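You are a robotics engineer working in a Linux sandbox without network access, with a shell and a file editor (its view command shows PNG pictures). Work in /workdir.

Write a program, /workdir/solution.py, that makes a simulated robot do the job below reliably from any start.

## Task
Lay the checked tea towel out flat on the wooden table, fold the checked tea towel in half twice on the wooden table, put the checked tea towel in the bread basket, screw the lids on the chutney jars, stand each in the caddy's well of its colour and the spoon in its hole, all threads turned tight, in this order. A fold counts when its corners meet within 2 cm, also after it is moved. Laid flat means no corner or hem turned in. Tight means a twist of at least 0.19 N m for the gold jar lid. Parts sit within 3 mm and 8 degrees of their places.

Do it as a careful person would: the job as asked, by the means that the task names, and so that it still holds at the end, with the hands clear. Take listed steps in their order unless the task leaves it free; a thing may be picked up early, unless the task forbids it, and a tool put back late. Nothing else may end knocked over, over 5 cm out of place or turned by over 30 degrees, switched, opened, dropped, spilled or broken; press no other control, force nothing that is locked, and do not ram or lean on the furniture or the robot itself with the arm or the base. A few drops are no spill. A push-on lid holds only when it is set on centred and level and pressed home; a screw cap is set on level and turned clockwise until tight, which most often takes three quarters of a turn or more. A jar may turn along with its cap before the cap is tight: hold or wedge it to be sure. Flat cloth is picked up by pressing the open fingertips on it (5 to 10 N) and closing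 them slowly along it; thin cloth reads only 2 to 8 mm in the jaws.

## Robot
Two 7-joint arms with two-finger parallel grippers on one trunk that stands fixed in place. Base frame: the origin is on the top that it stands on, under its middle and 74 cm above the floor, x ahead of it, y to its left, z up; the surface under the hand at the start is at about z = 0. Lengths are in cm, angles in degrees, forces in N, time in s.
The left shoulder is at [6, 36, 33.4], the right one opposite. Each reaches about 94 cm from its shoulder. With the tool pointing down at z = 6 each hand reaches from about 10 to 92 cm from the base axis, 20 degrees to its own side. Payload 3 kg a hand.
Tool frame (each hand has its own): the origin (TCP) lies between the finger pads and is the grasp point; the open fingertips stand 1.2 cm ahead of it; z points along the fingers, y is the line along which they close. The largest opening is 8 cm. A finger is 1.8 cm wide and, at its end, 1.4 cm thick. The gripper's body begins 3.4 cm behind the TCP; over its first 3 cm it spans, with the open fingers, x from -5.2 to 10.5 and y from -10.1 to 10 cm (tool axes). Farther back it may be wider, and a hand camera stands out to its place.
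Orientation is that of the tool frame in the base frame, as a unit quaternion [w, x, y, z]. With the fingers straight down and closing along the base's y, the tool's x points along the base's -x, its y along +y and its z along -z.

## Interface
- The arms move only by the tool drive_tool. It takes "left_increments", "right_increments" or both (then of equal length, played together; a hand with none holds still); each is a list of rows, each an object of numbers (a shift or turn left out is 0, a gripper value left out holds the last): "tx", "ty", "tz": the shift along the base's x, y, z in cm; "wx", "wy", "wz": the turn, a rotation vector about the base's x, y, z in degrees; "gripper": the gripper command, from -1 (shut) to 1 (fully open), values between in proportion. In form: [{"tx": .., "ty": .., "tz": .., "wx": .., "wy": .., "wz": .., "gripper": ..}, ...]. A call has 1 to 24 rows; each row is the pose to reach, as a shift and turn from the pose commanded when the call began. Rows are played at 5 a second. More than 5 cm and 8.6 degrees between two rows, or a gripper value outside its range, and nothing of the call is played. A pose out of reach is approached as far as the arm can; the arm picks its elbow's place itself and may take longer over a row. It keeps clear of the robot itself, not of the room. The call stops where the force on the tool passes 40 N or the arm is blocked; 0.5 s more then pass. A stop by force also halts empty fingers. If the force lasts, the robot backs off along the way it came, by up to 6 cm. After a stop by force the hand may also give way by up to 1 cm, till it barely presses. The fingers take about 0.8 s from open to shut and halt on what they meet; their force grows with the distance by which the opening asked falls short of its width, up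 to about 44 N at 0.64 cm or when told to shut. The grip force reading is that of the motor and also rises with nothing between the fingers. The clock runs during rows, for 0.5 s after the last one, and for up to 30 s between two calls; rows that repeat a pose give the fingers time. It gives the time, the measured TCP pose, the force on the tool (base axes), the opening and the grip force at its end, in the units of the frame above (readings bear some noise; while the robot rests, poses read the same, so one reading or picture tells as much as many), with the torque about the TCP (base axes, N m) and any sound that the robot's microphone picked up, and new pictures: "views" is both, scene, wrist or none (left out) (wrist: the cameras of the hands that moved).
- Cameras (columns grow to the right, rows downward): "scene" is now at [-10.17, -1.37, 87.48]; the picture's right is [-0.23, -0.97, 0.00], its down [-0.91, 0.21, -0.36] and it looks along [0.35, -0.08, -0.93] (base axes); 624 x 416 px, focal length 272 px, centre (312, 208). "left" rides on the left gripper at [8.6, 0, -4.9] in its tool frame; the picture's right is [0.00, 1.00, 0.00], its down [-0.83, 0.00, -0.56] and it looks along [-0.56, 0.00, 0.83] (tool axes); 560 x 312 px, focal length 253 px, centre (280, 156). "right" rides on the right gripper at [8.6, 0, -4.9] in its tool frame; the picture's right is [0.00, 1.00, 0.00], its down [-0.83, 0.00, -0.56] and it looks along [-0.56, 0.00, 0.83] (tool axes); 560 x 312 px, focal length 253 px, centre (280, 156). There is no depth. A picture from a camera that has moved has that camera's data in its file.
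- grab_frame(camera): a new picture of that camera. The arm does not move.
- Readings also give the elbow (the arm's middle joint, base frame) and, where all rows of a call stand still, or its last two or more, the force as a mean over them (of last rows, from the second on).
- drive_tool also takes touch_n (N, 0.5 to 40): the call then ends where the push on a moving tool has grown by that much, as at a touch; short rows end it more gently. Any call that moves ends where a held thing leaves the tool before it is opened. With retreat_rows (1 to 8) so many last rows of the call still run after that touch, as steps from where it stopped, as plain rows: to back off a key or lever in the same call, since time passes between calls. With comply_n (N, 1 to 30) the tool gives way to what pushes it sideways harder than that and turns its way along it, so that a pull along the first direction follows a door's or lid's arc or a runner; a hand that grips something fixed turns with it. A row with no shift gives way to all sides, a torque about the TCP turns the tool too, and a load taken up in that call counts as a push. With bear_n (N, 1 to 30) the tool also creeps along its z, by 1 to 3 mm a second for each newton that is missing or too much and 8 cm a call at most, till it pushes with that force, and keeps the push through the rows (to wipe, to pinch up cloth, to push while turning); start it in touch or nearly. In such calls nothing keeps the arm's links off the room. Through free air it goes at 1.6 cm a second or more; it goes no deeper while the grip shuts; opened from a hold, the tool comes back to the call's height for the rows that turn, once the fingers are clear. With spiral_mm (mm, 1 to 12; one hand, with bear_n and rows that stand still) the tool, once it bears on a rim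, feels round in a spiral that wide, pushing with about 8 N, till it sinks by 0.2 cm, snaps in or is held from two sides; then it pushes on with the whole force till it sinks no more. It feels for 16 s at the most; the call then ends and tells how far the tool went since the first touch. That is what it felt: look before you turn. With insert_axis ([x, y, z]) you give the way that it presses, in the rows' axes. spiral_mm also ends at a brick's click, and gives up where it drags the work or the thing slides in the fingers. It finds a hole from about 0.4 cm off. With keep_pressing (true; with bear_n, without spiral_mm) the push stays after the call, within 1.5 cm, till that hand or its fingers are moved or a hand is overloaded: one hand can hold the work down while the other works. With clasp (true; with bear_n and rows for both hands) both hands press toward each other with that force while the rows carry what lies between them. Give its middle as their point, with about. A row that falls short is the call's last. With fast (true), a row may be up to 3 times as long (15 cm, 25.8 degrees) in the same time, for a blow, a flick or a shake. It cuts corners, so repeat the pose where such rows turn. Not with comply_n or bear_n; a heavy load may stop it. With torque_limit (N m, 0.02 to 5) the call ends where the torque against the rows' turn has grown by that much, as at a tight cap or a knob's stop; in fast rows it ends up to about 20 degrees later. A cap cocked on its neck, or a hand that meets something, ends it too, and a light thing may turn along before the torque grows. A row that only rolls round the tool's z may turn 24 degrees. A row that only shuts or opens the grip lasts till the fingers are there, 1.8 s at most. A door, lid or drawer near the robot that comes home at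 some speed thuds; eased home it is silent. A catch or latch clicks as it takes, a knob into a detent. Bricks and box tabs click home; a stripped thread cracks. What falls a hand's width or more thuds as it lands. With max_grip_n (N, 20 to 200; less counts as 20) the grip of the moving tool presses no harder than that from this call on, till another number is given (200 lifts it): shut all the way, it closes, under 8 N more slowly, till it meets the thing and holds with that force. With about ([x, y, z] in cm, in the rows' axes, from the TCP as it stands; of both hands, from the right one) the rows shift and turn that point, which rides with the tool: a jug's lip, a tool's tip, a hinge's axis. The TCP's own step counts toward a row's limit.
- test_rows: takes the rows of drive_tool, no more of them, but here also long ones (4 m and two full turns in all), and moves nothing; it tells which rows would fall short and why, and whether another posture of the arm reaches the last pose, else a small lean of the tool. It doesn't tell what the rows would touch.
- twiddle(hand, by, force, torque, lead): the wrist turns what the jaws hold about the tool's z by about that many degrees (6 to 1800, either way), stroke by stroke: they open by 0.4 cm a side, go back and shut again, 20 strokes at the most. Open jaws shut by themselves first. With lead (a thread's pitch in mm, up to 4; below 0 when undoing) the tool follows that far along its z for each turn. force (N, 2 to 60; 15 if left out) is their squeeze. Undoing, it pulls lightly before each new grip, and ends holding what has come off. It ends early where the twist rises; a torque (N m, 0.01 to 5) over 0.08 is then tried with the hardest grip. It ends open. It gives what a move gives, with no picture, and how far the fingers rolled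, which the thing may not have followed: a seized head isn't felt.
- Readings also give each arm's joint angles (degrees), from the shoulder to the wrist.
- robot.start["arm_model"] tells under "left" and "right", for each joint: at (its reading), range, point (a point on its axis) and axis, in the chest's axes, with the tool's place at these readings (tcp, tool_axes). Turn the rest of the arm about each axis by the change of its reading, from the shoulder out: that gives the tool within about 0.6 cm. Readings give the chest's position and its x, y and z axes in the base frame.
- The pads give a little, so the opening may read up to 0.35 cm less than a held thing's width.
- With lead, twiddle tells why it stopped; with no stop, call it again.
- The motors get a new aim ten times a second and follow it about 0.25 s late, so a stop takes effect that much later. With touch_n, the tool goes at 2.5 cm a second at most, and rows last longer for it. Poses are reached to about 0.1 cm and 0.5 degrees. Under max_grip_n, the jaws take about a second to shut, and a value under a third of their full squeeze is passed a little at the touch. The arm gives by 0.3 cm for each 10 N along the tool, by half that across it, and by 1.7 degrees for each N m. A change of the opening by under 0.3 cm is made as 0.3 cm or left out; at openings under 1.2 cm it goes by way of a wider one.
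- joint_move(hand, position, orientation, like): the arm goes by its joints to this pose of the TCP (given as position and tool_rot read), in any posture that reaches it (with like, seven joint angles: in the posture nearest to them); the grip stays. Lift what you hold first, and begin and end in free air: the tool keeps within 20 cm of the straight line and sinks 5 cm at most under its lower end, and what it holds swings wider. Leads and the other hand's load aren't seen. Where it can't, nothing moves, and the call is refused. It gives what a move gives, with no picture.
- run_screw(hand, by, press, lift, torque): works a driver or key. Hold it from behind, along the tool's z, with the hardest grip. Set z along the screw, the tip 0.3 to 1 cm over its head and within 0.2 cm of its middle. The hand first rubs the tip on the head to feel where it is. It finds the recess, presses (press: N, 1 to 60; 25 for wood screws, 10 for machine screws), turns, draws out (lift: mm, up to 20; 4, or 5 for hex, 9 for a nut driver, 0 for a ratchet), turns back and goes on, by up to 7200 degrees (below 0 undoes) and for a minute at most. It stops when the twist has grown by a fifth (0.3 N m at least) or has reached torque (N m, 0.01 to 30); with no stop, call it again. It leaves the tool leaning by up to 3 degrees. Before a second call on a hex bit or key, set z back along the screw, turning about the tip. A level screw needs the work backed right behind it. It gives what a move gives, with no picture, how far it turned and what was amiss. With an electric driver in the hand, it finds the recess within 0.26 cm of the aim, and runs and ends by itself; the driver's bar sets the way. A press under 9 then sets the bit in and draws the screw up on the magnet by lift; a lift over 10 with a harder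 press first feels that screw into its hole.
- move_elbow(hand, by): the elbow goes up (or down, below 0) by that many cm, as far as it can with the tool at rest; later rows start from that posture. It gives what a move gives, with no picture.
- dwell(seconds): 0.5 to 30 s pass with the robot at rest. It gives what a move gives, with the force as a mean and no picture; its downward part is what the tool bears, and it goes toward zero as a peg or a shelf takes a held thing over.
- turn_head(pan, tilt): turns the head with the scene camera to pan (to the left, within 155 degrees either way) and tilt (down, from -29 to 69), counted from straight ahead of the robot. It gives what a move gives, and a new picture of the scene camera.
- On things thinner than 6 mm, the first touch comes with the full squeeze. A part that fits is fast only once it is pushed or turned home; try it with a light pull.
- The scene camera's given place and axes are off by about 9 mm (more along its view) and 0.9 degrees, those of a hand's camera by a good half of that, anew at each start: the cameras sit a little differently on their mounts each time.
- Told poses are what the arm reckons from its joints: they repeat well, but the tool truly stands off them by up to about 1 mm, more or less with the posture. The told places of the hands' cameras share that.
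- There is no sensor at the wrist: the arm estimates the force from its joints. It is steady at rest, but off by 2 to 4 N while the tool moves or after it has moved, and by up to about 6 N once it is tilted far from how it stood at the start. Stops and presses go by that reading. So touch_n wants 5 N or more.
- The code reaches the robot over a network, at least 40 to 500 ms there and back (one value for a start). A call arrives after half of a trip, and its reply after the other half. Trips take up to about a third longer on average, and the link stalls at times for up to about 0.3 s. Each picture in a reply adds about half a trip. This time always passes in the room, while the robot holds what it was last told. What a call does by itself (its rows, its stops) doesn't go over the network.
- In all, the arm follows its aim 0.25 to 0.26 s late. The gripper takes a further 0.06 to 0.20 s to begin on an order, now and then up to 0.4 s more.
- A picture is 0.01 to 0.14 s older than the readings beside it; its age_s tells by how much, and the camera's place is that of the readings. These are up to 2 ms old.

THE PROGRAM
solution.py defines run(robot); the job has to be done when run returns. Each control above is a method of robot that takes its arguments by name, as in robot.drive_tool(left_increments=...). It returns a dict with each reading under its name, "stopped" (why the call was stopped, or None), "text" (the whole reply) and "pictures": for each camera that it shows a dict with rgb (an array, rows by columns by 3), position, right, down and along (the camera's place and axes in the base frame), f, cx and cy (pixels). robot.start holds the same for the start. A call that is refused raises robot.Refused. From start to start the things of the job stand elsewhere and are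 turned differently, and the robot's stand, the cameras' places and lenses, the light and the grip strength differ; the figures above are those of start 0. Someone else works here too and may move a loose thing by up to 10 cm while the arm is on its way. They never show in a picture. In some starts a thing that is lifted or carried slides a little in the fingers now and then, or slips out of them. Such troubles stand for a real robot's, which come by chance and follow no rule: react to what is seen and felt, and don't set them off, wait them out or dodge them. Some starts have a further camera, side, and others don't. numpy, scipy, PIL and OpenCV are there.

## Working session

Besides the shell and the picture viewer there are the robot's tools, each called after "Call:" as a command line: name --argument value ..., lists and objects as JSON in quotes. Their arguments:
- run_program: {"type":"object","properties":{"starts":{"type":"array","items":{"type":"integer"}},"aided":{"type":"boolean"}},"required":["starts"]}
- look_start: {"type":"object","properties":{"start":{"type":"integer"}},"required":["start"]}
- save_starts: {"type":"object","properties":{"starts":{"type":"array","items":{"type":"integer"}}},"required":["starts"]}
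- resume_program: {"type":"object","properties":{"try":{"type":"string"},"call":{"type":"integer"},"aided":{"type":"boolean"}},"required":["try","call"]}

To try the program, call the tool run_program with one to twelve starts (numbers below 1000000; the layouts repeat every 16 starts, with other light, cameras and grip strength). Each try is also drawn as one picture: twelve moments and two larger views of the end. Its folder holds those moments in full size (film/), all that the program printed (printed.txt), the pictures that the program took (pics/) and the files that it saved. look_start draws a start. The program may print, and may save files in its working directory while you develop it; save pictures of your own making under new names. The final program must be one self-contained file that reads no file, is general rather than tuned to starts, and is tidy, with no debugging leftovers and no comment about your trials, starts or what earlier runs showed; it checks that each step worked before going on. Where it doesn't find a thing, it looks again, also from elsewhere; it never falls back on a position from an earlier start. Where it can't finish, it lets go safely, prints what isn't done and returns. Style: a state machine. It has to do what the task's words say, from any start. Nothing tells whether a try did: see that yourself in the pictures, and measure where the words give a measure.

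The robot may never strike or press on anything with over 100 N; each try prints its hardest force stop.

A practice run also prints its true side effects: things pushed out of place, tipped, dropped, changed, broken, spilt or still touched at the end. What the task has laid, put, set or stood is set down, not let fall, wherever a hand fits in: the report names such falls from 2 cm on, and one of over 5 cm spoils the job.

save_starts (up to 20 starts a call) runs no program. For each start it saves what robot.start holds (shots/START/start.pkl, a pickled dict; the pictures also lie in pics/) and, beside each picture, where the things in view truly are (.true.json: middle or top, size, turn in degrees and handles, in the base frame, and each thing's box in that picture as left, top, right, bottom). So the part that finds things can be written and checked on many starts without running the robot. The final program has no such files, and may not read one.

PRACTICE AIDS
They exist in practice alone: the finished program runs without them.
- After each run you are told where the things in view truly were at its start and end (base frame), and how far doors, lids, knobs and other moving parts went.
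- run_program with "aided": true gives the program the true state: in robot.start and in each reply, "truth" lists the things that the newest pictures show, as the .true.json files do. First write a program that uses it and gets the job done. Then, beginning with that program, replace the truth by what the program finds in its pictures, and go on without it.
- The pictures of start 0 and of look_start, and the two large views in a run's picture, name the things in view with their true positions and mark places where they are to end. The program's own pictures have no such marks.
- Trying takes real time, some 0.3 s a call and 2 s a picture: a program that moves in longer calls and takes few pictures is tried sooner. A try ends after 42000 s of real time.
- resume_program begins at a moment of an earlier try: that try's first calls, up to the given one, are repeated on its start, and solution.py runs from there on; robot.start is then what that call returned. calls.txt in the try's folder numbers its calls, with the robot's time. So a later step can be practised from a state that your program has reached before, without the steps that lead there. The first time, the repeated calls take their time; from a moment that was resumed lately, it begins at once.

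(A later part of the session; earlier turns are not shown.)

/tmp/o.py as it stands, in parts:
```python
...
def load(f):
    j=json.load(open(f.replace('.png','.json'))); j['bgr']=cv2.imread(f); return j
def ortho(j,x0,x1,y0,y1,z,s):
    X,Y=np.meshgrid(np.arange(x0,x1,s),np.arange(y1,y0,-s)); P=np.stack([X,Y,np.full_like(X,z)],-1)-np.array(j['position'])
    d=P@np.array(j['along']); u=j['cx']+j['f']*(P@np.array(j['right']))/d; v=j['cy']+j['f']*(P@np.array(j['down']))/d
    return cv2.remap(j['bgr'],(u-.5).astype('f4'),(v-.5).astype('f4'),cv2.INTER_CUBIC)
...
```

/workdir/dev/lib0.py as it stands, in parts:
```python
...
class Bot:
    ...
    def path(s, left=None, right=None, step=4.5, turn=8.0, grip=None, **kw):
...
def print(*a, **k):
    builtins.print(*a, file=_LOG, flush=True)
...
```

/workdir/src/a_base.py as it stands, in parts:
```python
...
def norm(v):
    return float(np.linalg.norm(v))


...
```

Call:
run_program --starts '[100,101,102,103,104,105,106,107]' --aided true

```text
start 100: the program ran to its end; ended at 270 s after 165 calls; force stops 0; side effects: none; picture: runs/050_start100/film.png
truly, at the start (base frame, cm): checked tea towel middle [22.6, -24.2, 1.8], its own corners [[19.6, -16.6, 0.1], [14.1, -22.2, 2.0], [29.0, -35.4, 0.3], [36.9, -20.6, 0.1]], 31% lying open; wooden table top [36.9, -26.2, 0.0], turned -90.0 degrees; bread basket top [20.5, -56.4, 0.5], turned -84.0 degrees; wooden caddy middle [23.6, 2.9, 1.2], turned -89.0 degrees; cilantro chutney jar middle [30.8, 17.1, 3.0], turned -97.0 degrees; tomato chutney jar middle [23.0, 18.1, 3.0], turned -97.0 degrees; chutney spoon middle [18.8, 15.4, 6.3], turned -97.0 degrees; gold jar lid middle [15.3, 19.1, 1.1], turned -97.0 degrees; gold jar lid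 middle [7.6, 20.1, 1.1], turned -97.0 degrees; leaflet middle [64.7, -18.5, 13.3], turned -90.0 degrees; bread basket middle [20.5, -56.4, 2.0], turned -84.0 degrees
truly, at the end (base frame, cm): checked tea towel middle [22.6, -24.2, 1.8], its own corners [[19.6, -16.6, 0.1], [14.1, -22.2, 2.0], [29.0, -35.4, 0.3], [36.9, -20.6, 0.1]], 31% lying open; wooden table top [36.9, -26.2, 0.0], turned -90.0 degrees; bread basket top [20.5, -56.4, 0.5], turned -84.0 degrees; wooden caddy middle [23.6, 2.9, 1.2], turned -89.0 degrees; cilantro chutney jar middle [19.9, 2.8, 3.2], turned 128.0 degrees; tomato chutney jar middle [27.4, 3.0, 3.2], turned 130.0 degrees; chutney spoon middle [23.7, -0.1, 6.5], turned -98.0 degrees; gold jar lid middle [19.9, 2.8, 5.5], turned 79.0 degrees; gold jar lid middle [27.4, 3.0, 5.5], turned 112.0 degrees; narrow dish middle [19.4, 18.8, 1.3], turned -98.0 degrees; leaflet middle [64.7, -18.5, 13.3], turned -90.0 degrees; bread basket middle [20.5, -56.4, 2.0], turned -84.0 degrees

start 101: the program ran to its end; ended at 267 s after 165 calls; force stops 0; side effects: none; picture: runs/050_start101/film.png
truly, at the start (base frame, cm): checked tea towel middle [22.6, -24.2, 1.8], its own corners [[19.6, -16.6, 0.1], [14.1, -22.2, 2.0], [29.0, -35.4, 0.3], [36.9, -20.6, 0.1]], 31% lying open; wooden table top [36.9, -26.2, 0.0], turned -90.0 degrees; bread basket top [17.9, -57.8, 0.5], turned -83.0 degrees; wooden caddy middle [19.7, 2.0, 1.2], turned -118.0 degrees; cilantro chutney jar middle [31.1, 17.5, 3.0], turned -90.0 degrees; tomato chutney jar middle [23.3, 17.5, 3.0], turned -90.0 degrees; chutney spoon middle [19.4, 14.3, 6.3], turned -90.0 degrees; gold jar lid middle [15.5, 17.5, 1.1], turned -90.0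 degrees; gold jar lid middle [7.7, 17.5, 1.1], turned -90.0 degrees; leaflet middle [63.0, -19.5, 13.3], turned -85.0 degrees; bread basket middle [17.9, -57.8, 2.0], turned -83.0 degrees
truly, at the end (base frame, cm): checked tea towel middle [22.6, -24.2, 1.8], its own corners [[19.6, -16.6, 0.1], [14.1, -22.2, 2.0], [29.0, -35.4, 0.3], [36.9, -20.6, 0.1]], 31% lying open; wooden table top [36.9, -26.2, 0.0], turned -90.0 degrees; bread basket top [17.9, -57.8, 0.5], turned -83.0 degrees; wooden caddy middle [19.7, 2.0, 1.2], turned -118.0 degrees; cilantro chutney jar middle [16.5, 3.7, 3.2], turned 133.0 degrees; tomato chutney jar middle [22.9, 0.2, 3.2], turned 137.0 degrees; chutney spoon middle [18.3, -0.7, 6.6], turned -118.0 degrees; gold jar lid middle [16.5, 3.7, 5.5], turned 79.0 degrees; gold jar lid middle [22.9, 0.2, 5.5], turned 120.0 degrees; narrow dish middle [19.4, 17.7, 1.3], turned -90.0 degrees; leaflet middle [63.0, -19.5, 13.3], turned -85.0 degrees; bread basket middle [17.9, -57.8, 2.0], turned -83.0 degrees

start 102: the program ran to its end; ended at 55 s after 34 calls; force stops 0; side effects: chutney spoon is still touched; picture: runs/050_start102/film.png
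truly, at the start (base frame, cm): checked tea towel middle [22.6, -24.2, 1.8], its own corners [[19.6, -16.6, 0.1], [14.1, -22.2, 2.0], [29.0, -35.4, 0.3], [36.9, -20.6, 0.1]], 31% lying open; wooden table top [36.9, -26.2, 0.0], turned -90.0 degrees; wooden caddy middle [20.6, 4.2, 1.2], turned -80.0 degrees; cilantro chutney jar middle [31.3, 18.7, 3.0], turned -92.0 degrees; tomato chutney jar middle [23.5, 18.9, 3.0], turned -92.0 degrees; chutney spoon middle [19.5, 15.8, 6.3], turned -92.0 degrees; gold jar lid middle [15.7, 19.1, 1.1], turned -92.0 degrees; gold jar lid middle [7.9, 19.3, 1.1], turned -92.0 degrees; leaflet middle [63.0, -21.8, 13.3], turned -87.0 degrees; bread basket middle [22.2, -57.5, 2.0], turned -87.0 degrees
truly, at the end (base frame, cm): checked tea towel middle [22.6, -24.2, 1.8], its own corners [[19.6, -16.6, 0.1], [14.1, -22.2, 2.0], [29.0, -35.4, 0.3], [36.9, -20.6, 0.1]], 31% lying open; wooden table top [36.9, -26.2, 0.0], turned -90.0 degrees; wooden caddy middle [20.6, 4.2, 1.2], turned -80.0 degrees; cilantro chutney jar middle [31.3, 18.7, 3.0], turned -92.0 degrees; tomato chutney jar middle [23.5, 18.9, 3.0], turned -92.0 degrees; chutney spoon middle [58.1, 40.1, 9.9], turned 0.0 degrees; gold jar lid middle [15.7, 19.1, 1.1], turned -92.0 degrees; gold jar lid middle [7.9, 19.3, 1.1], turned -92.0 degrees; narrow dish middle [19.6, 19.0, 1.3], turned -92.0 degrees

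start 103: the program ran to its end; ended at 10 s after 5 calls; force stops 0; side effects: none; picture: runs/050_start103/film.png
truly, at the start (base frame, cm): checked tea towel middle [22.6, -24.2, 1.8], its own corners [[19.6, -16.6, 0.1], [14.1, -22.2, 2.0], [29.0, -35.4, 0.3], [36.9, -20.6, 0.1]], 31% lying open; wooden table top [36.9, -26.2, 0.0], turned -90.0 degrees; bread basket top [18.5, -58.3, 0.5], turned -86.0 degrees; wooden caddy middle [18.1, 4.0, 1.2], turned -104.0 degrees; cilantro chutney jar middle [30.9, 20.2, 3.0], turned -84.0 degrees; tomato chutney jar middle [23.2, 19.4, 3.0], turned -84.0 degrees; chutney spoon middle [19.6, 15.8, 6.3], turned -84.0 degrees; gold jar lid middle [15.4, 18.5, 1.1], turned -84.0 degrees; gold jar lid middle [7.7, 17.6, 1.1], turned -84.0 degrees; leaflet middle [64.2, -19.4, 13.3], turned -94.0 degrees; bread basket middle [18.5, -58.3, 2.0], turned -86.0 degrees
truly, at the end (base frame, cm): checked tea towel middle [22.6, -24.2, 1.8], its own corners [[19.6, -16.6, 0.1], [14.1, -22.2, 2.0], [29.0, -35.4, 0.3], [36.9, -20.6, 0.1]], 31% lying open; wooden table top [36.9, -26.2, 0.0], turned -90.0 degrees; bread basket top [18.5, -58.3, 0.5], turned -86.0 degrees; wooden caddy middle [18.1, 4.0, 1.2], turned -104.0 degrees; cilantro chutney jar middle [30.9, 20.2, 3.0], turned -84.0 degrees; tomato chutney jar middle [23.2, 19.4, 3.0], turned -84.0 degrees; chutney spoon middle [19.6, 15.8, 6.3], turned -84.0 degrees; gold jar lid middle [15.4, 18.5, 1.1], turned -84.0 degrees; gold jar lid middle [7.7, 17.6, 1.1], turned -84.0 degrees; narrow dish middle [19.3, 18.9, 1.3], turned -84.0 degrees

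start 104: the program ran to its end; ended at 293 s after 169 calls; force stops 0; side effects: none; picture: runs/050_start104/film.png
truly, at the start (base frame, cm): checked tea towel middle [22.6, -24.2, 1.8], its own corners [[19.6, -16.6, 0.1], [14.1, -22.2, 2.0], [29.0, -35.4, 0.3], [36.9, -20.6, 0.1]], 31% lying open; wooden table top [36.9, -26.2, 0.0], turned -90.0 degrees; bread basket top [20.0, -59.3, 0.5], turned -90.0 degrees; wooden caddy middle [23.3, 1.8, 1.2], turned -78.0 degrees; cilantro chutney jar middle [31.3, 21.7, 3.0], turned -84.0 degrees; tomato chutney jar middle [23.5, 20.9, 3.0], turned -84.0 degrees; chutney spoon middle [19.9, 17.3, 6.3], turned -84.0 degrees; gold jar lid middle [15.7, 20.1, 1.1], turned -84.0 degrees; gold jar lid middle [8.0, 19.3, 1.1], turned -84.0 degrees; leaflet middle [65.6, -23.4, 13.3], turned -94.0 degrees; bread basket middle [20.0, -59.3, 2.0], turned -90.0 degrees
truly, at the end (base frame, cm): checked tea towel middle [22.6, -24.2, 1.8], its own corners [[19.6, -16.6, 0.1], [14.1, -22.2, 2.0], [29.0, -35.4, 0.3], [36.9, -20.6, 0.1]], 31% lying open; wooden table top [36.9, -26.2, 0.0], turned -90.0 degrees; bread basket top [20.0, -59.3, 0.5], turned -90.0 degrees; wooden caddy middle [22.9, 2.3, 1.2], turned -83.0 degrees; cilantro chutney jar middle [19.3, 1.8, 3.2], turned 138.0 degrees; tomato chutney jar middle [26.6, 2.9, 3.2], turned 142.0 degrees; chutney spoon middle [23.3, -0.6, 6.5], turned -88.0 degrees; gold jar lid middle [19.3, 1.8, 5.5], turned 79.0 degrees; gold jar lid middle [26.6, 2.9, 5.5], turned 126.0 degrees; narrow dish middle [19.7, 20.6, 1.3], turned -84.0 degrees; leaflet middle [65.6, -23.4, 13.3], turned -94.0 degrees; bread basket middle [20.0, -59.3, 2.0],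 turned -90.0 degrees

start 105: the program ran to its end; ended at 312 s after 170 calls; force stops 0; side effects: none; picture: runs/050_start105/film.png
truly, at the start (base frame, cm): checked tea towel middle [22.6, -24.2, 1.8], its own corners [[19.6, -16.6, 0.1], [14.1, -22.2, 2.0], [29.0, -35.4, 0.3], [36.9, -20.6, 0.1]], 31% lying open; wooden table top [36.9, -26.2, 0.0], turned -90.0 degrees; bread basket top [21.0, -57.7, 0.5], turned -86.0 degrees; wooden caddy middle [20.8, 2.0, 1.2], turned -101.0 degrees; cilantro chutney jar middle [31.1, 17.5, 3.0], turned -90.0 degrees; tomato chutney jar middle [23.3, 17.5, 3.0], turned -90.0 degrees; chutney spoon middle [19.4, 14.3, 6.3], turned -90.0 degrees; gold jar lid middle [15.5, 17.5, 1.1], turned -90.0 degrees; gold jar lid middle [7.7, 17.5, 1.1], turned -90.0 degrees; leaflet middle [63.1, -25.7, 13.3], turned -81.0 degrees; bread basket middle [21.0, -57.7, 2.0], turned -86.0 degrees
truly, at the end (base frame, cm): checked tea towel middle [22.6, -24.2, 1.8], its own corners [[19.6, -16.6, 0.1], [14.1, -22.2, 2.0], [29.0, -35.4, 0.3], [36.9, -20.6, 0.1]], 31% lying open; wooden table top [36.9, -26.2, 0.0], turned -90.0 degrees; bread basket top [21.0, -57.7, 0.5], turned -86.0 degrees; wooden caddy middle [20.0, 2.3, 1.2], turned -110.0 degrees; cilantro chutney jar middle [16.5, 3.5, 3.2], turned 130.0 degrees; tomato chutney jar middle [23.5, 1.1, 3.2], turned 134.0 degrees; chutney spoon middle [19.2, -0.5, 6.6], turned -110.0 degrees; gold jar lid middle [16.5, 3.5, 5.5], turned 73.0 degrees; gold jar lid middle [23.5, 1.1, 5.5], turned 119.0 degrees; narrow dish middle [19.4, 17.7, 1.3], turned -90.0 degrees; leaflet middle [63.1, -25.7, 13.3], turned -81.0 degrees; bread basket middle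 [21.0, -57.7, 2.0], turned -86.0 degrees

start 106: the program ran to its end; ended at 304 s after 167 calls; force stops 0; side effects: none; picture: runs/050_start106/film.png
truly, at the start (base frame, cm): checked tea towel middle [22.6, -24.2, 1.8], its own corners [[19.6, -16.6, 0.1], [14.1, -22.2, 2.0], [29.0, -35.4, 0.3], [36.9, -20.6, 0.1]], 31% lying open; wooden table top [36.9, -26.2, 0.0], turned -90.0 degrees; bread basket top [21.6, -58.2, 0.5], turned -94.0 degrees; wooden caddy middle [24.1, 3.7, 1.2], turned -100.0 degrees; cilantro chutney jar middle [31.3, 16.7, 3.0], turned -95.0 degrees; tomato chutney jar middle [23.5, 17.3, 3.0], turned -95.0 degrees; chutney spoon middle [19.3, 14.5, 6.3], turned -95.0 degrees; gold jar lid middle [15.7, 18.0, 1.1], turned -95.0 degrees; gold jar lid middle [8.0, 18.6, 1.1], turned -95.0 degrees; leaflet middle [66.2, -22.7, 13.3], turned -88.0 degrees; bread basket middle [21.6, -58.2, 2.0], turned -94.0 degrees
truly, at the end (base frame, cm): checked tea towel middle [22.6, -24.2, 1.8], its own corners [[19.6, -16.6, 0.1], [14.1, -22.2, 2.0], [29.0, -35.4, 0.3], [36.9, -20.6, 0.1]], 31% lying open; wooden table top [36.9, -26.2, 0.0], turned -90.0 degrees; bread basket top [21.6, -58.2, 0.5], turned -94.0 degrees; wooden caddy middle [24.1, 3.7, 1.2], turned -100.0 degrees; cilantro chutney jar middle [20.4, 4.4, 3.2], turned 131.0 degrees; tomato chutney jar middle [27.8, 3.1, 3.2], turned 131.0 degrees; chutney spoon middle [23.7, 0.7, 6.6], turned -99.0 degrees; gold jar lid middle [20.4, 4.4, 5.5], turned 84.0 degrees; gold jar lid middle [27.8, 3.1, 5.5], turned 115.0 degrees; narrow dish middle [19.6, 17.9, 1.3], turned -95.0 degrees; leaflet middle [66.2, -22.7, 13.3], turned -88.0 degrees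; bread basket middle [21.6, -58.2, 2.0], turned -94.0 degrees

start 107: the program crashed; ended at 0 s after 0 calls; force stops 0; side effects: none; picture: runs/050_start107/film.png
truly, at the start (base frame, cm): checked tea towel middle [22.6, -24.2, 1.8], its own corners [[19.6, -16.6, 0.1], [14.1, -22.2, 2.0], [29.0, -35.4, 0.3], [36.9, -20.6, 0.1]], 31% lying open; cilantro chutney jar middle [31.3, 18.0, 3.0], turned -89.0 degrees; tomato chutney jar middle [23.5, 18.0, 3.0], turned -89.0 degrees; leaflet middle [65.8, -23.5, 13.3], turned -91.0 degrees; bread basket middle [20.9, -57.5, 2.0], turned -90.0 degrees
truly, at the end (base frame, cm): checked tea towel middle [22.6, -24.2, 1.8], its own corners [[19.6, -16.6, 0.1], [14.1, -22.2, 2.0], [29.0, -35.4, 0.3], [36.9, -20.6, 0.1]], 31% lying open; cilantro chutney jar middle [31.3, 18.0, 3.0], turned -89.0 degrees; tomato chutney jar middle [23.5, 18.0, 3.0], turned -89.0 degrees; leaflet middle [65.8, -23.5, 13.3], turned -91.0 degrees; bread basket middle [20.9, -57.5, 2.0], turned -90.0 degrees
Traceback (most recent call last):
  File "solution.py", line 244, in run
    try: job(a)
         ~~~^^^
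  File "solution.py", line 249, in job
    C = vec(*true('caddy')[0]['centre'][:2])
             ~~~~~~~~~~~~~^^^
IndexError: list index out of range
```

```bash
cd /workdir; for d in runs/050_start*; do echo == $d; grep -E "TURN|MOVED|SETBACK|STOP|NOT|^well|^hole|spiral|^end|rise" $d/log.txt | grep -v "TURN 360" | cut -c1-110; done
```

```text
== runs/050_start100
rise 4.53
  lid [30.9, 17.1, 5.3] 0 jar [30.9, 17.1] 128.0 TURN 352.0
rise 4.52
  lid [23.4, 18.3, 5.3] 0 jar [23.4, 18.3] 129.0 TURN 353.0
well t 217.4 [ 19.88   2.89   5.69 181.03  -0.34   0.23] F [0.1, 1.7, -1.0] Tz 0.0 w 5.31 g 33.6 j [22, 21, 40
well t 247.3 [ 27.34   3.03   5.72 181.15  -0.    -0.23] F [-0.9, 0.7, 1.2] Tz -0.06 w 5.38 g 34.5 j [1, 31, 5
hole t 265.0 [ 23.65  -0.     8.46 -89.31 -40.13  -0.01] F [-0.7, 0.8, 2.5] Tz 0.11 w 0.77 g 26.5 j [55, 23, 1
hole [23.65 -0.02]
end 269.4 373
== runs/050_start101
rise 4.78
  lid [31.1, 17.5, 5.3] 0 jar [31.1, 17.5] 133.0 TURN 351.0
rise 4.5
  lid [23.3, 17.7, 5.3] 0 jar [23.3, 17.7] 136.0 TURN 354.0
well t 216.2 [ 16.45   3.78   5.65 151.98  -0.06  -0.25] F [0.1, -0.9, 2.0] Tz 0.15 w 5.37 g 29.3 j [42, 17, 2
well t 245.8 [ 22.96   0.29   5.7  152.23  -0.11   0.44] F [-0.9, -1.7, 0.2] Tz -0.02 w 5.33 g 28.9 j [17, 19,
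hole t 264.2 [  18.31   -0.57    8.58 -117.86  -39.88   -0.01] F [0.0, -0.4, 2.3] Tz 0.11 w 0.77 g 23.5 j [59,
SETBACK the left hand fell short of [16.8, -3.4, 20.4, -117.9, -39.9, -0.0]
end 266.9 371
== runs/050_start102
SETBACK the right hand fell short of [23.5, 18.9, 19.4, 70.0, -12.0, 0.0]
end 54.7 52
== runs/050_start103
SETBACK the right hand fell short of [18.6, 8.3, 14.5, 120.0, -30.0, 0.0]
end 9.9 8
== runs/050_start104
rise 4.53
  lid [31.6, 21.8, 5.3] 0 jar [31.6, 21.8] 142.0 TURN 354.0
rise 4.48
  lid [23.8, 21.2, 5.3] 0 jar [23.8, 21.2] 142.0 TURN 354.0
well t 220.2 [ 19.65   1.02   5.67 191.93  -0.11   0.01] F [-0.9, 1.7, -2.1] Tz -0.05 w 5.37 g 33.0 j [27, 17,
well t 251.2 [ 26.88   2.61   7.13 191.93  -0.23   0.02] F [-1.9, 1.8, -2.2] Tz -0.12 w 5.37 g 32.6 j [-5, 31,
spiral t 269.6 [ 26.43   2.95   5.67 192.06   0.01   0.11] F [-0.4, -2.2, 4.7] Tz 0.08 w 5.37 g 32.9 j [-1, 33
MOVED caddy [23.3  1.8] {'name': 'wooden caddy', 'centre': [22.9, 2.4, 1.2], 'size': [8.0, 15.6, 2.4], 'yaw': 
hole t 288.1 [ 23.28  -0.5    8.52 -83.02 -39.76  -0.23] F [-1.7, 0.7, 3.2] Tz -0.27 w 0.78 g 25.9 j [55, 24, 
hole [23.26 -0.5 ]
end 292.4 411
== runs/050_start105
rise 4.52
  lid [31.1, 17.6, 5.3] 0 jar [31.1, 17.6] 135.0 TURN 352.0
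rise 4.48
  lid [23.3, 17.7, 5.3] 0 jar [23.3, 17.7] 134.0 TURN 351.0
well t 220.6 [ 17.12   2.79   7.15 169.09  -0.11  -0.01] F [0.1, -1.2, -1.9] Tz -0.01 w 5.37 g 31.7 j [31, 14,
spiral t 239.0 [ 16.62   2.69   5.58 169.09  -0.24   0.09] F [-1.2, -4.0, 7.1] Tz -0.01 w 5.37 g 31.2 j [35, 1
MOVED caddy [20.8  2. ] {'name': 'wooden caddy', 'centre': [20.2, 1.8, 1.2], 'size': [8.0, 15.6, 2.4], 'yaw': 
well t 269.5 [ 23.83   0.83   7.23 164.6    0.11   0.02] F [-0.1, -0.5, -2.2] Tz -0.02 w 5.35 g 31.2 j [3, 21,
spiral t 287.8 [ 23.34   1.07   5.76 165.18   0.     0.  ] F [-1.8, -3.5, 5.6] Tz 0.21 w 5.35 g 31.1 j [8, 23,
MOVED caddy [20.2  1.8] {'name': 'wooden caddy', 'centre': [20.0, 2.3, 1.2], 'size': [8.0, 15.6, 2.4], 'yaw': 
hole t 306.9 [  19.     -0.4     8.46 -110.16  -40.02    0.12] F [-1.3, 0.4, 2.0] Tz 0.01 w 0.81 g 24.8 j [56,
hole [19.   -0.44]
end 311.7 443
== runs/050_start106
rise 4.57
  lid [31.1, 16.8, 5.3] 0 jar [31.1, 16.8] 130.0 TURN 353.0
rise 5.2
  lid [23.5, 17.5, 5.3] 0 jar [23.5, 17.5] 131.0 TURN 353.0
well t 244.4 [ 20.44   4.43   5.71 169.79  -0.01   0.11] F [-0.1, -0.1, 0.3] Tz -0.02 w 5.38 g 22.4 j [29, 21,
well t 278.3 [ 27.8    3.09   5.65 170.02   0.34   0.03] F [-0.1, 0.0, -1.2] Tz 0.02 w 5.35 g 22.5 j [9, 27, 4
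hole t 297.5 [  23.61    0.86    8.47 -100.31  -40.     -0.13] F [-0.3, 1.2, 2.6] Tz -0.16 w 0.75 g 22.9 j [54
hole [23.59  0.82]
end 302.9 403
== runs/050_start107
```

```bash
cd /workdir
cat runs/050_start100/pics/005_right.json 2>/dev/null | head -c 600; ls runs/050_start100/pics/*.png | xargs -n1 basename | tr '\n' ' '
cat > dev/data.py <<'E'
import json,pickle,glob,os,re,numpy as np,cv2
def pics(d):
    """[(name, picture dict, truth list)]"""
    times={int(l.split()[0]):float(l.split()[1]) for l in open(d+'/calls.txt') if l[0].isdigit()}
    T=pickle.load(open(d+'/truth.pkl','rb')) if os.path.exists(d+'/truth.pkl') else None
    out=[]
    for f in sorted(glob.glob(d+'/pics/*.png')):
        n=os.path.basename(f)[:-4]; k=int(n.split('_')[0])
        if k==0: continue
        j=json.load(open(f[:-4]+'.json')); j['rgb']=cv2.imread(f)[...,::-1].copy()
        out.append([n,j,None,k])
    if T:
        T=[t for t in T]
        for o in out:
            c=[t for t in T if t[0] is not None]
            if c: o[2]=min(c,key=lambda t:abs(t[0]-times.get(o[3],0)))[1]
    return [o[:3] for o in out]
def grid(ims,cols,out,labels=None):
    h=max(i.shape[0] for i in ims); w=max(i.shape[1] for i in ims); R=(len(ims)+cols-1)//cols
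    M=np.zeros((R*h,cols*w,3),np.uint8)
    for k,i in enumerate(ims):
        if i.ndim==2: i=np.dstack([i]*3)
        i=np.ascontiguousarray(np.clip(i,0,255).astype(np.uint8)[...,::-1])
        if labels: cv2.putText(i,str(labels[k]),(2,11),0,.4,(255,255,0))
        M[k//cols*h:k//cols*h+i.shape[0],k%cols*w:k%cols*w+i.shape[1]]=i
    cv2.imwrite(out,M)
E
python3 - <<'E'
import sys; sys.path[:0]=['/workdir/dev','/tmp']
from data import *; from o import ortho
ims=[];L=[]
for d in ['050_start100','050_start101','050_start104','050_start105','050_start106','046_start2']:
    P=pics('/workdir/runs/'+d)
    for n,j,T in [P[i] for i in (1,2,3,7)]:
        c=[t for t in T if 'caddy' in t['name']][0]['centre']; j['bgr']=j['rgb']
        ims.append(ortho(j,c[0]-9.5,c[0]+9.5,c[1]-6,c[1]+6,2.4,.06)); L.append(d[9:]+' '+n)
grid(ims,4,'/tmp/m.png',L)
E
```

```text
{"position": [21.96, 9.98, 37.96], "right": [-1.0, -0.0012, -0.0041], "down": [-0.0015, 0.9974, 0.0727], "along": [0.004, 0.0727, -0.9974], "f": 253.4, "cx": 280.0, "cy": 156.0, "age_s": 0.108}000_left.png 000_right.png 000_scene.png 000_side.png 005_right.png 007_right.png 010_right.png 012_right.png 018_left.png 020_left.png 023_left.png 025_left.png 029_left.png 031_left.png 034_left.png 036_left.png 040_left.png 044_right.png 049_right.png 058_right.png 060_right.png 067_right.png 091_right.png 093_right.png 103_right.png 111_right.png 114_right.png 120_right.png 142_right.png 144_right.png 146_right.png 160_right.png 166_right.png 168_right.png 181_right.png 187_right.png 190_left.png 193_left.png 197_left.png 
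```

View /tmp/m.png

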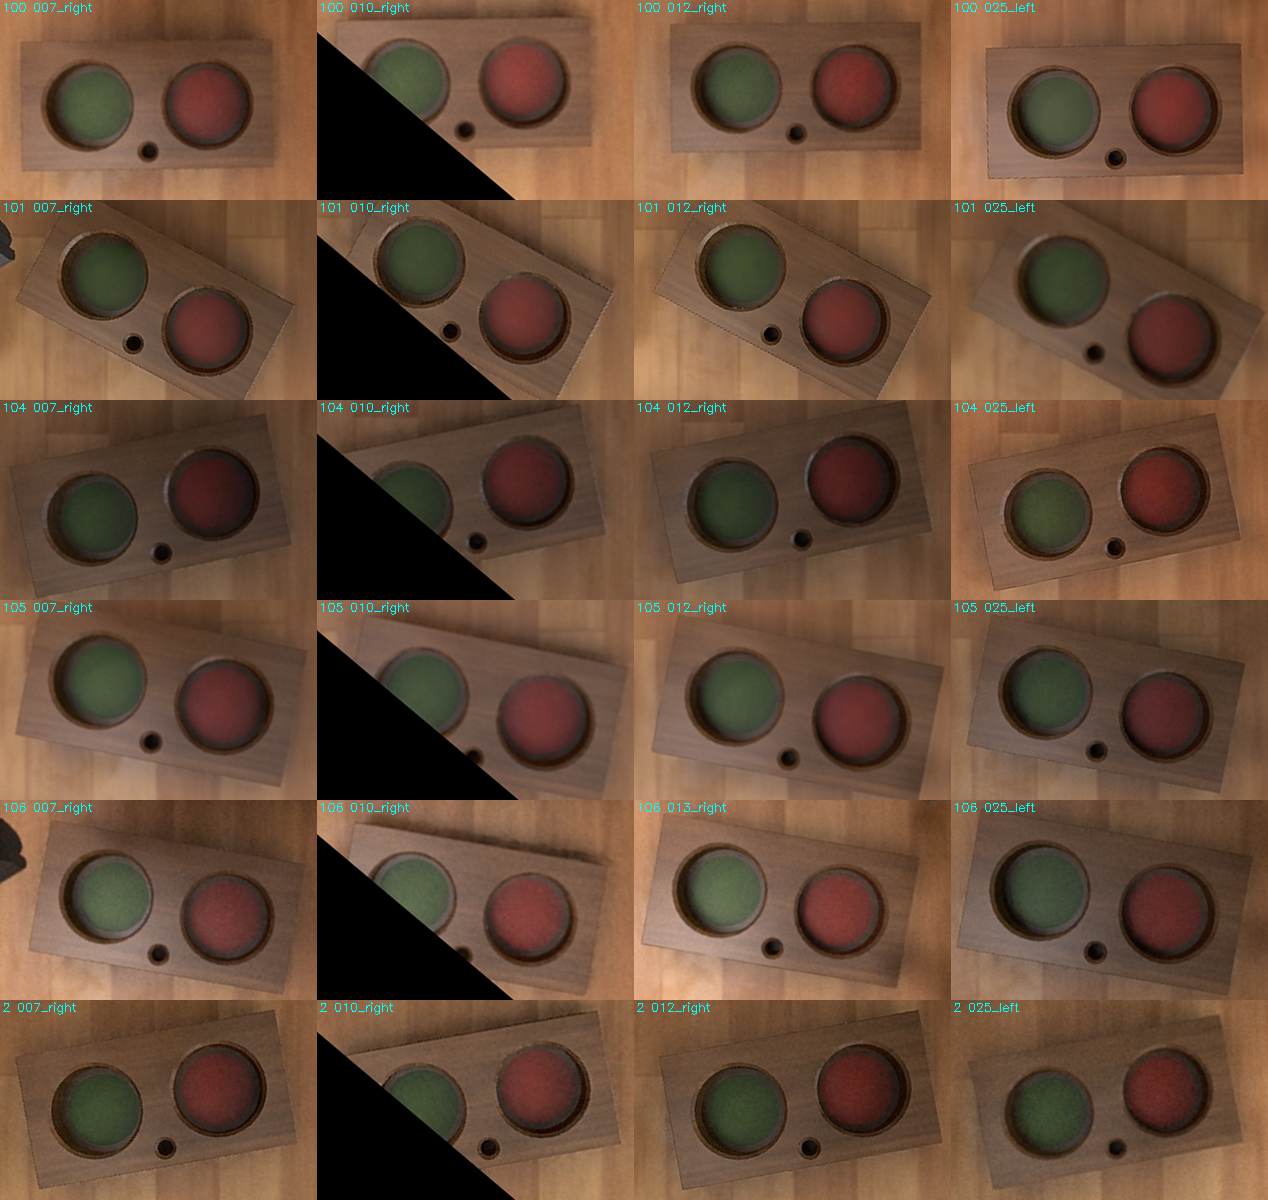

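```bash
cd /workdir; python3 - <<'E'
import sys; sys.path[:0]=['/workdir/dev','/tmp']
from data import *; from o import ortho
ims=[];L=[]
for d in ['050_start100','050_start101','050_start104','050_start106']:
    P=pics('/workdir/runs/'+d)
    for n,j,T in [P[i] for i in (9,10,11,14,15,16)]:
        ims.append(cv2.resize(j['rgb'],None,fx=.75,fy=.75,interpolation=cv2.INTER_AREA)); L.append(d[9:]+' '+n)
grid(ims[:6]+ims[12:18],3,'/tmp/m.png',L[:6]+L[12:18])
ims=[];L=[]
for d in ['050_start101','050_start106']:
    P=pics('/workdir/runs/'+d)
    for n,j,T in [P[i] for i in (17,18,21,22,23,29,30,31,32)]:
        ims.append(cv2.resize(j['rgb'],None,fx=.75,fy=.75,interpolation=cv2.INTER_AREA)); L.append(d[9:]+' '+n)
grid(ims[9:],3,'/tmp/m2.png',L[9:])
E
```

```text
(no output)
```

View /tmp/m.png

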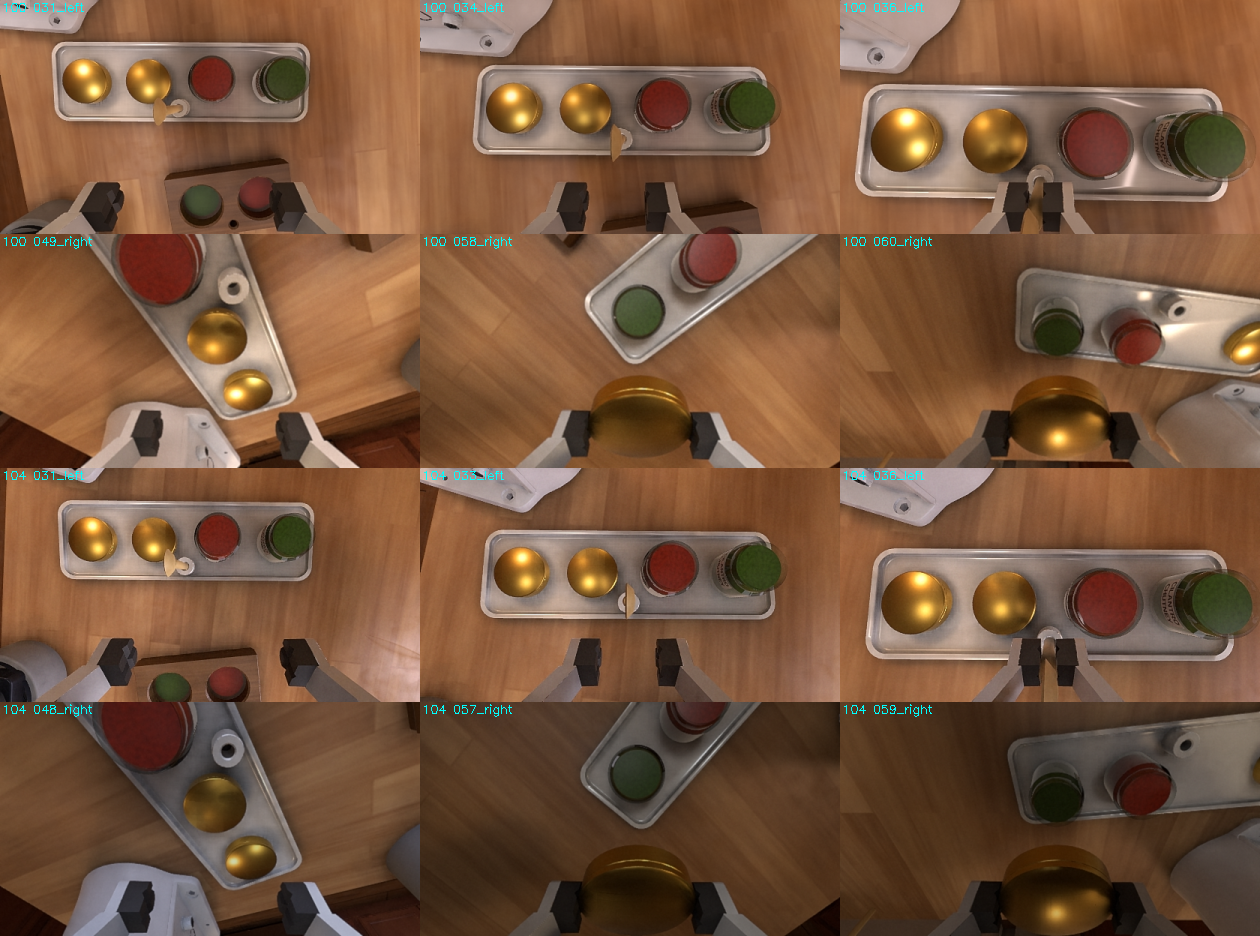

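View /tmp/m2.png

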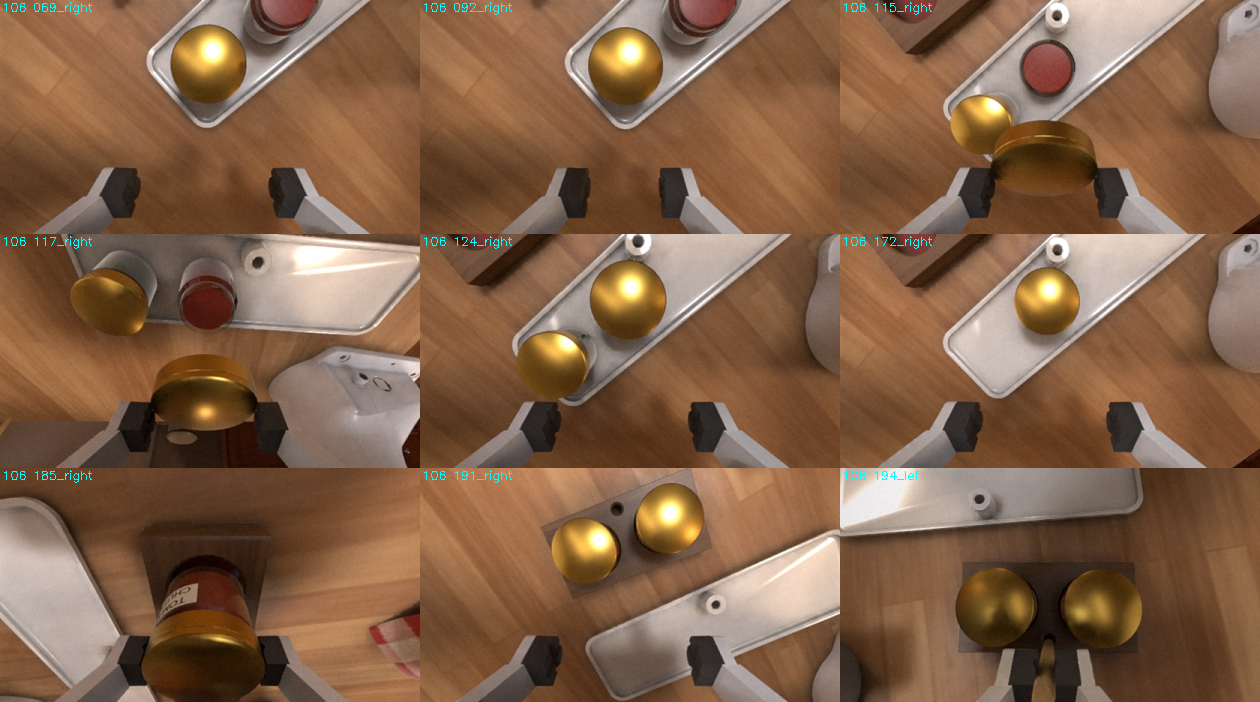

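```bash
cd /workdir; python3 - <<'E'
import sys; sys.path[:0]=['/workdir/dev','/tmp']
from data import *
for d in ['050_start100','050_start101','050_start104','050_start105','050_start106']:
    P=pics('/workdir/runs/'+d); print(d)
    for n,j,T in P:
        R=np.array([j['right'],j['down'],j['along']]).T; M=np.array([[0,1,0],[-.829,0,-.559],[-.559,0,.829]]).T
        Rt=R@M.T; tcp=np.array(j['position'])-Rt@np.array([8.6,0,-4.9])
        for t in T:
            if 'centre' in t and ('lid' in t['name'] or 'spoon' in t['name']):
                q=Rt.T@(np.array(t['centre'])-tcp)
                if np.linalg.norm(q)<3: print('  ',n,t['name'][-5:],q.round(2),t['tilt'],end=';')
    print()
E
grep -E "^(lid|grasp|rise)" runs/050_start10[16]/log.txt | cut -c1-150
```

```text
050_start100
   040_left spoon [-1.23 -0.02  1.45] 0;   160_right r lid [0.07 0.03 2.66] 0;
050_start101
   040_left spoon [-1.27 -0.12  1.65] 1;   161_right r lid [ 0.14 -0.14  2.78] 0;
050_start104
   040_left spoon [-1.21 -0.    1.54] 0;   162_right r lid [-0.09 -0.9   2.74] 0;
050_start105
   040_left spoon [-1.33 -0.09  1.48] 0;   161_right r lid [-0.76 -0.71  2.72] 0;
050_start106
   041_left spoon [-1.16 -0.16  1.57] 0;   164_right r lid [ 0.03 -0.16  2.72] 0;
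runs/050_start101/log.txt:grasp 0 [155.   0.] clear 0.6
runs/050_start101/log.txt:lid t 66.2 [ 15.47  17.51   2.17 154.93   0.19  -0.31] F [-0.2, -0.1, 1.6] Tz 0.05 w 5.33 g 28.8 j [44, 39, 32, 124, -44, 29
runs/050_start101/log.txt:rise 4.78
runs/050_start101/log.txt:grasp 6 [113.  12.] clear 1.3
runs/050_start101/log.txt:lid t 134.2 [  7.72  17.6    2.33 113.13  11.69   0.01] F [-0.1, 0.1, 1.8] Tz 0.15 w 5.33 g 28.8 j [66, 33, 16, 133, -25, 6,
runs/050_start101/log.txt:rise 4.5
runs/050_start106/log.txt:grasp 0 [145.   0.] clear 0.6
runs/050_start106/log.txt:lid t 76.1 [ 15.69  17.96   1.98 144.47   0.     0.  ] F [1.2, -0.6, -0.5] Tz -0.01 w 5.33 g 22.7 j [38, 43, 38, 121, -51, 3
runs/050_start106/log.txt:rise 4.57
runs/050_start106/log.txt:grasp 7 [113.  12.] clear 2.36
runs/050_start106/log.txt:lid t 153.5 [  7.94  18.65   2.2  113.13  12.26  -0.02] F [1.1, -0.6, 0.5] Tz 0.05 w 5.35 g 22.6 j [61, 36, 20, 130, -36, 8,
runs/050_start106/log.txt:rise 5.2
```

```bash
cd /workdir; python3 - <<'E'
import sys; sys.path[:0]=['/workdir/dev','/tmp']
from data import *
d='/workdir/runs/050_start106'
T=pickle.load(open(d+'/truth.pkl','rb')); print(len(T),len(pics(d)),[t[0] for t in T[:12]])
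E
head -12 runs/050_start106/calls.txt; wc -l runs/050_start106/calls.txt;  ls runs/050_start106/pics/*.png | xargs -n1 basename | head -8 | tr '\n' ' '
```

```text
158 35 [4.1, 6.3, 8.7, None, 11.0, None, 14.5, None, 17.8, None, 22.3, 24.9]
1 4.1 s drive_tool
2 6.3 s drive_tool
3 8.7 s drive_tool
4 9.0 s grab_frame
5 11.0 s drive_tool
6 11.3 s grab_frame
7 14.5 s drive_tool
8 14.8 s grab_frame
9 17.8 s drive_tool
10 18.1 s grab_frame
11 22.3 s drive_tool
12 24.9 s drive_tool
167 runs/050_start106/calls.txt
000_left.png 000_right.png 000_scene.png 000_side.png 005_right.png 007_right.png 010_right.png 013_right.png xargs: basename: terminated by signal 13
```

```bash
cd /workdir; python3 - <<'E'
s=open('dev/data.py').read()
a=s.index("    if T:"); b=s.index("    return [o[:3]")
s=s[:a]+'''    if T:
        G=[t[1] for t in T if t[0] is None]
        if len(G)==len(out)-1 and len(out)>10: G.insert(10,G[9])
        for o,g in zip(out,G): o[2]=g
'''+s[b:]
open('dev/data.py','w').write(s)
E
python3 - <<'E'
import sys; sys.path[:0]=['/workdir/dev','/tmp']
from data import *
for d in ['050_start100','050_start101','050_start104','050_start105','050_start106']:
    P=pics('/workdir/runs/'+d); print(d)
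    for n,j,T in P:
        R=np.array([j['right'],j['down'],j['along']]).T; M=np.array([[0,1,0],[-.829,0,-.559],[-.559,0,.829]]).T
        Rt=R@M.T; tcp=np.array(j['position'])-Rt@np.array([8.6,0,-4.9])
        for t in T:
            if 'centre' in t and ('lid' in t['name'] or 'spoon' in t['name']):
                q=Rt.T@(np.array(t['centre'])-tcp)
                if np.linalg.norm(q)<3: print(' ',n[:3],t['name'][-3:],q.round(2),t['tilt'],end=';')
    print()
E
```

```text
050_start100
  036 oon [-1.22 -0.14  1.57] 0;  040 oon [-1.15 -0.02  1.51] 0;  058 lid [-0.02 -0.18  1.15] 22;  060 lid [ 0.05 -0.09  1.11] 1;  111 lid [ 0.21 -0.15  1.01] 34;  114 lid [ 0.28 -0.1   1.03] 0;  160 lid [-0.04 -0.07  0.16] 0;  181 lid [ 0.09 -0.05  0.24] 0;  190 oon [-1.15 -0.07  1.52] 1;  193 oon [-1.2  -0.04  1.58] 1;
050_start101
  036 oon [-1.27 -0.09  1.65] 0;  040 oon [-1.27 -0.12  1.65] 1;  057 lid [-0.07 -0.12  1.37] 21;  059 lid [-0.   -0.15  1.37] 1;  111 lid [ 0.24 -0.18  1.24] 34;  114 lid [ 0.25 -0.16  1.17] 0;  161 lid [ 0.05 -0.12  0.18] 0;  182 lid [-0.03 -0.1   0.17] 0;  192 oon [-1.21 -0.09  1.61] 1;  195 oon [-1.26 -0.09  1.68] 1;
050_start104
  036 oon [-1.25 -0.08  1.58] 0;  040 oon [-1.21 -0.    1.54] 0;  057 lid [-0.   -0.17  0.82] 22;  059 lid [ 0.08 -0.2   0.8 ] 0;  112 lid [ 0.15 -0.19  1.13] 34;  115 lid [ 0.23 -0.2   1.17] 0;  162 lid [ 0.01 -0.07  0.13] 1;  183 lid [ 0.1  -0.06  0.23] 0;  195 oon [-1.22 -0.01  1.56] 1;  197 oon [-1.17 -0.06  1.52] 1;
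050_start105
  036 oon [-1.27 -0.11  1.5 ] 0;  040 oon [-1.19 -0.09  1.46] 0;  057 lid [0.07 0.01 1.01] 22;  059 lid [-0.02 -0.02  1.04] 0;  112 lid [ 0.29 -0.02  1.17] 34;  114 lid [ 0.23 -0.09  1.18] 0;  161 lid [ 0.06 -0.16  0.21] 0;  185 lid [ 0.11 -0.13  0.25] 0;  197 oon [-1.26 -0.08  1.48] 0;  199 oon [-1.27 -0.06  1.47] 0;
050_start106
  037 oon [-1.18  0.03  1.6 ] 0;  041 oon [-1.16 -0.16  1.57] 0;  059 lid [-0.06 -0.14  0.89] 22;  061 lid [ 0.02 -0.16  0.97] 0;  115 lid [ 0.26 -0.13  1.78] 33;  117 lid [ 0.22 -0.09  1.83] 1;  164 lid [-0.06 -0.04  0.22] 0;  185 lid [ 0.02 -0.03  0.11] 1;  194 oon [-1.25 -0.09  1.56] 1;  197 oon [-1.17 -0.06  1.6 ] 1;
```

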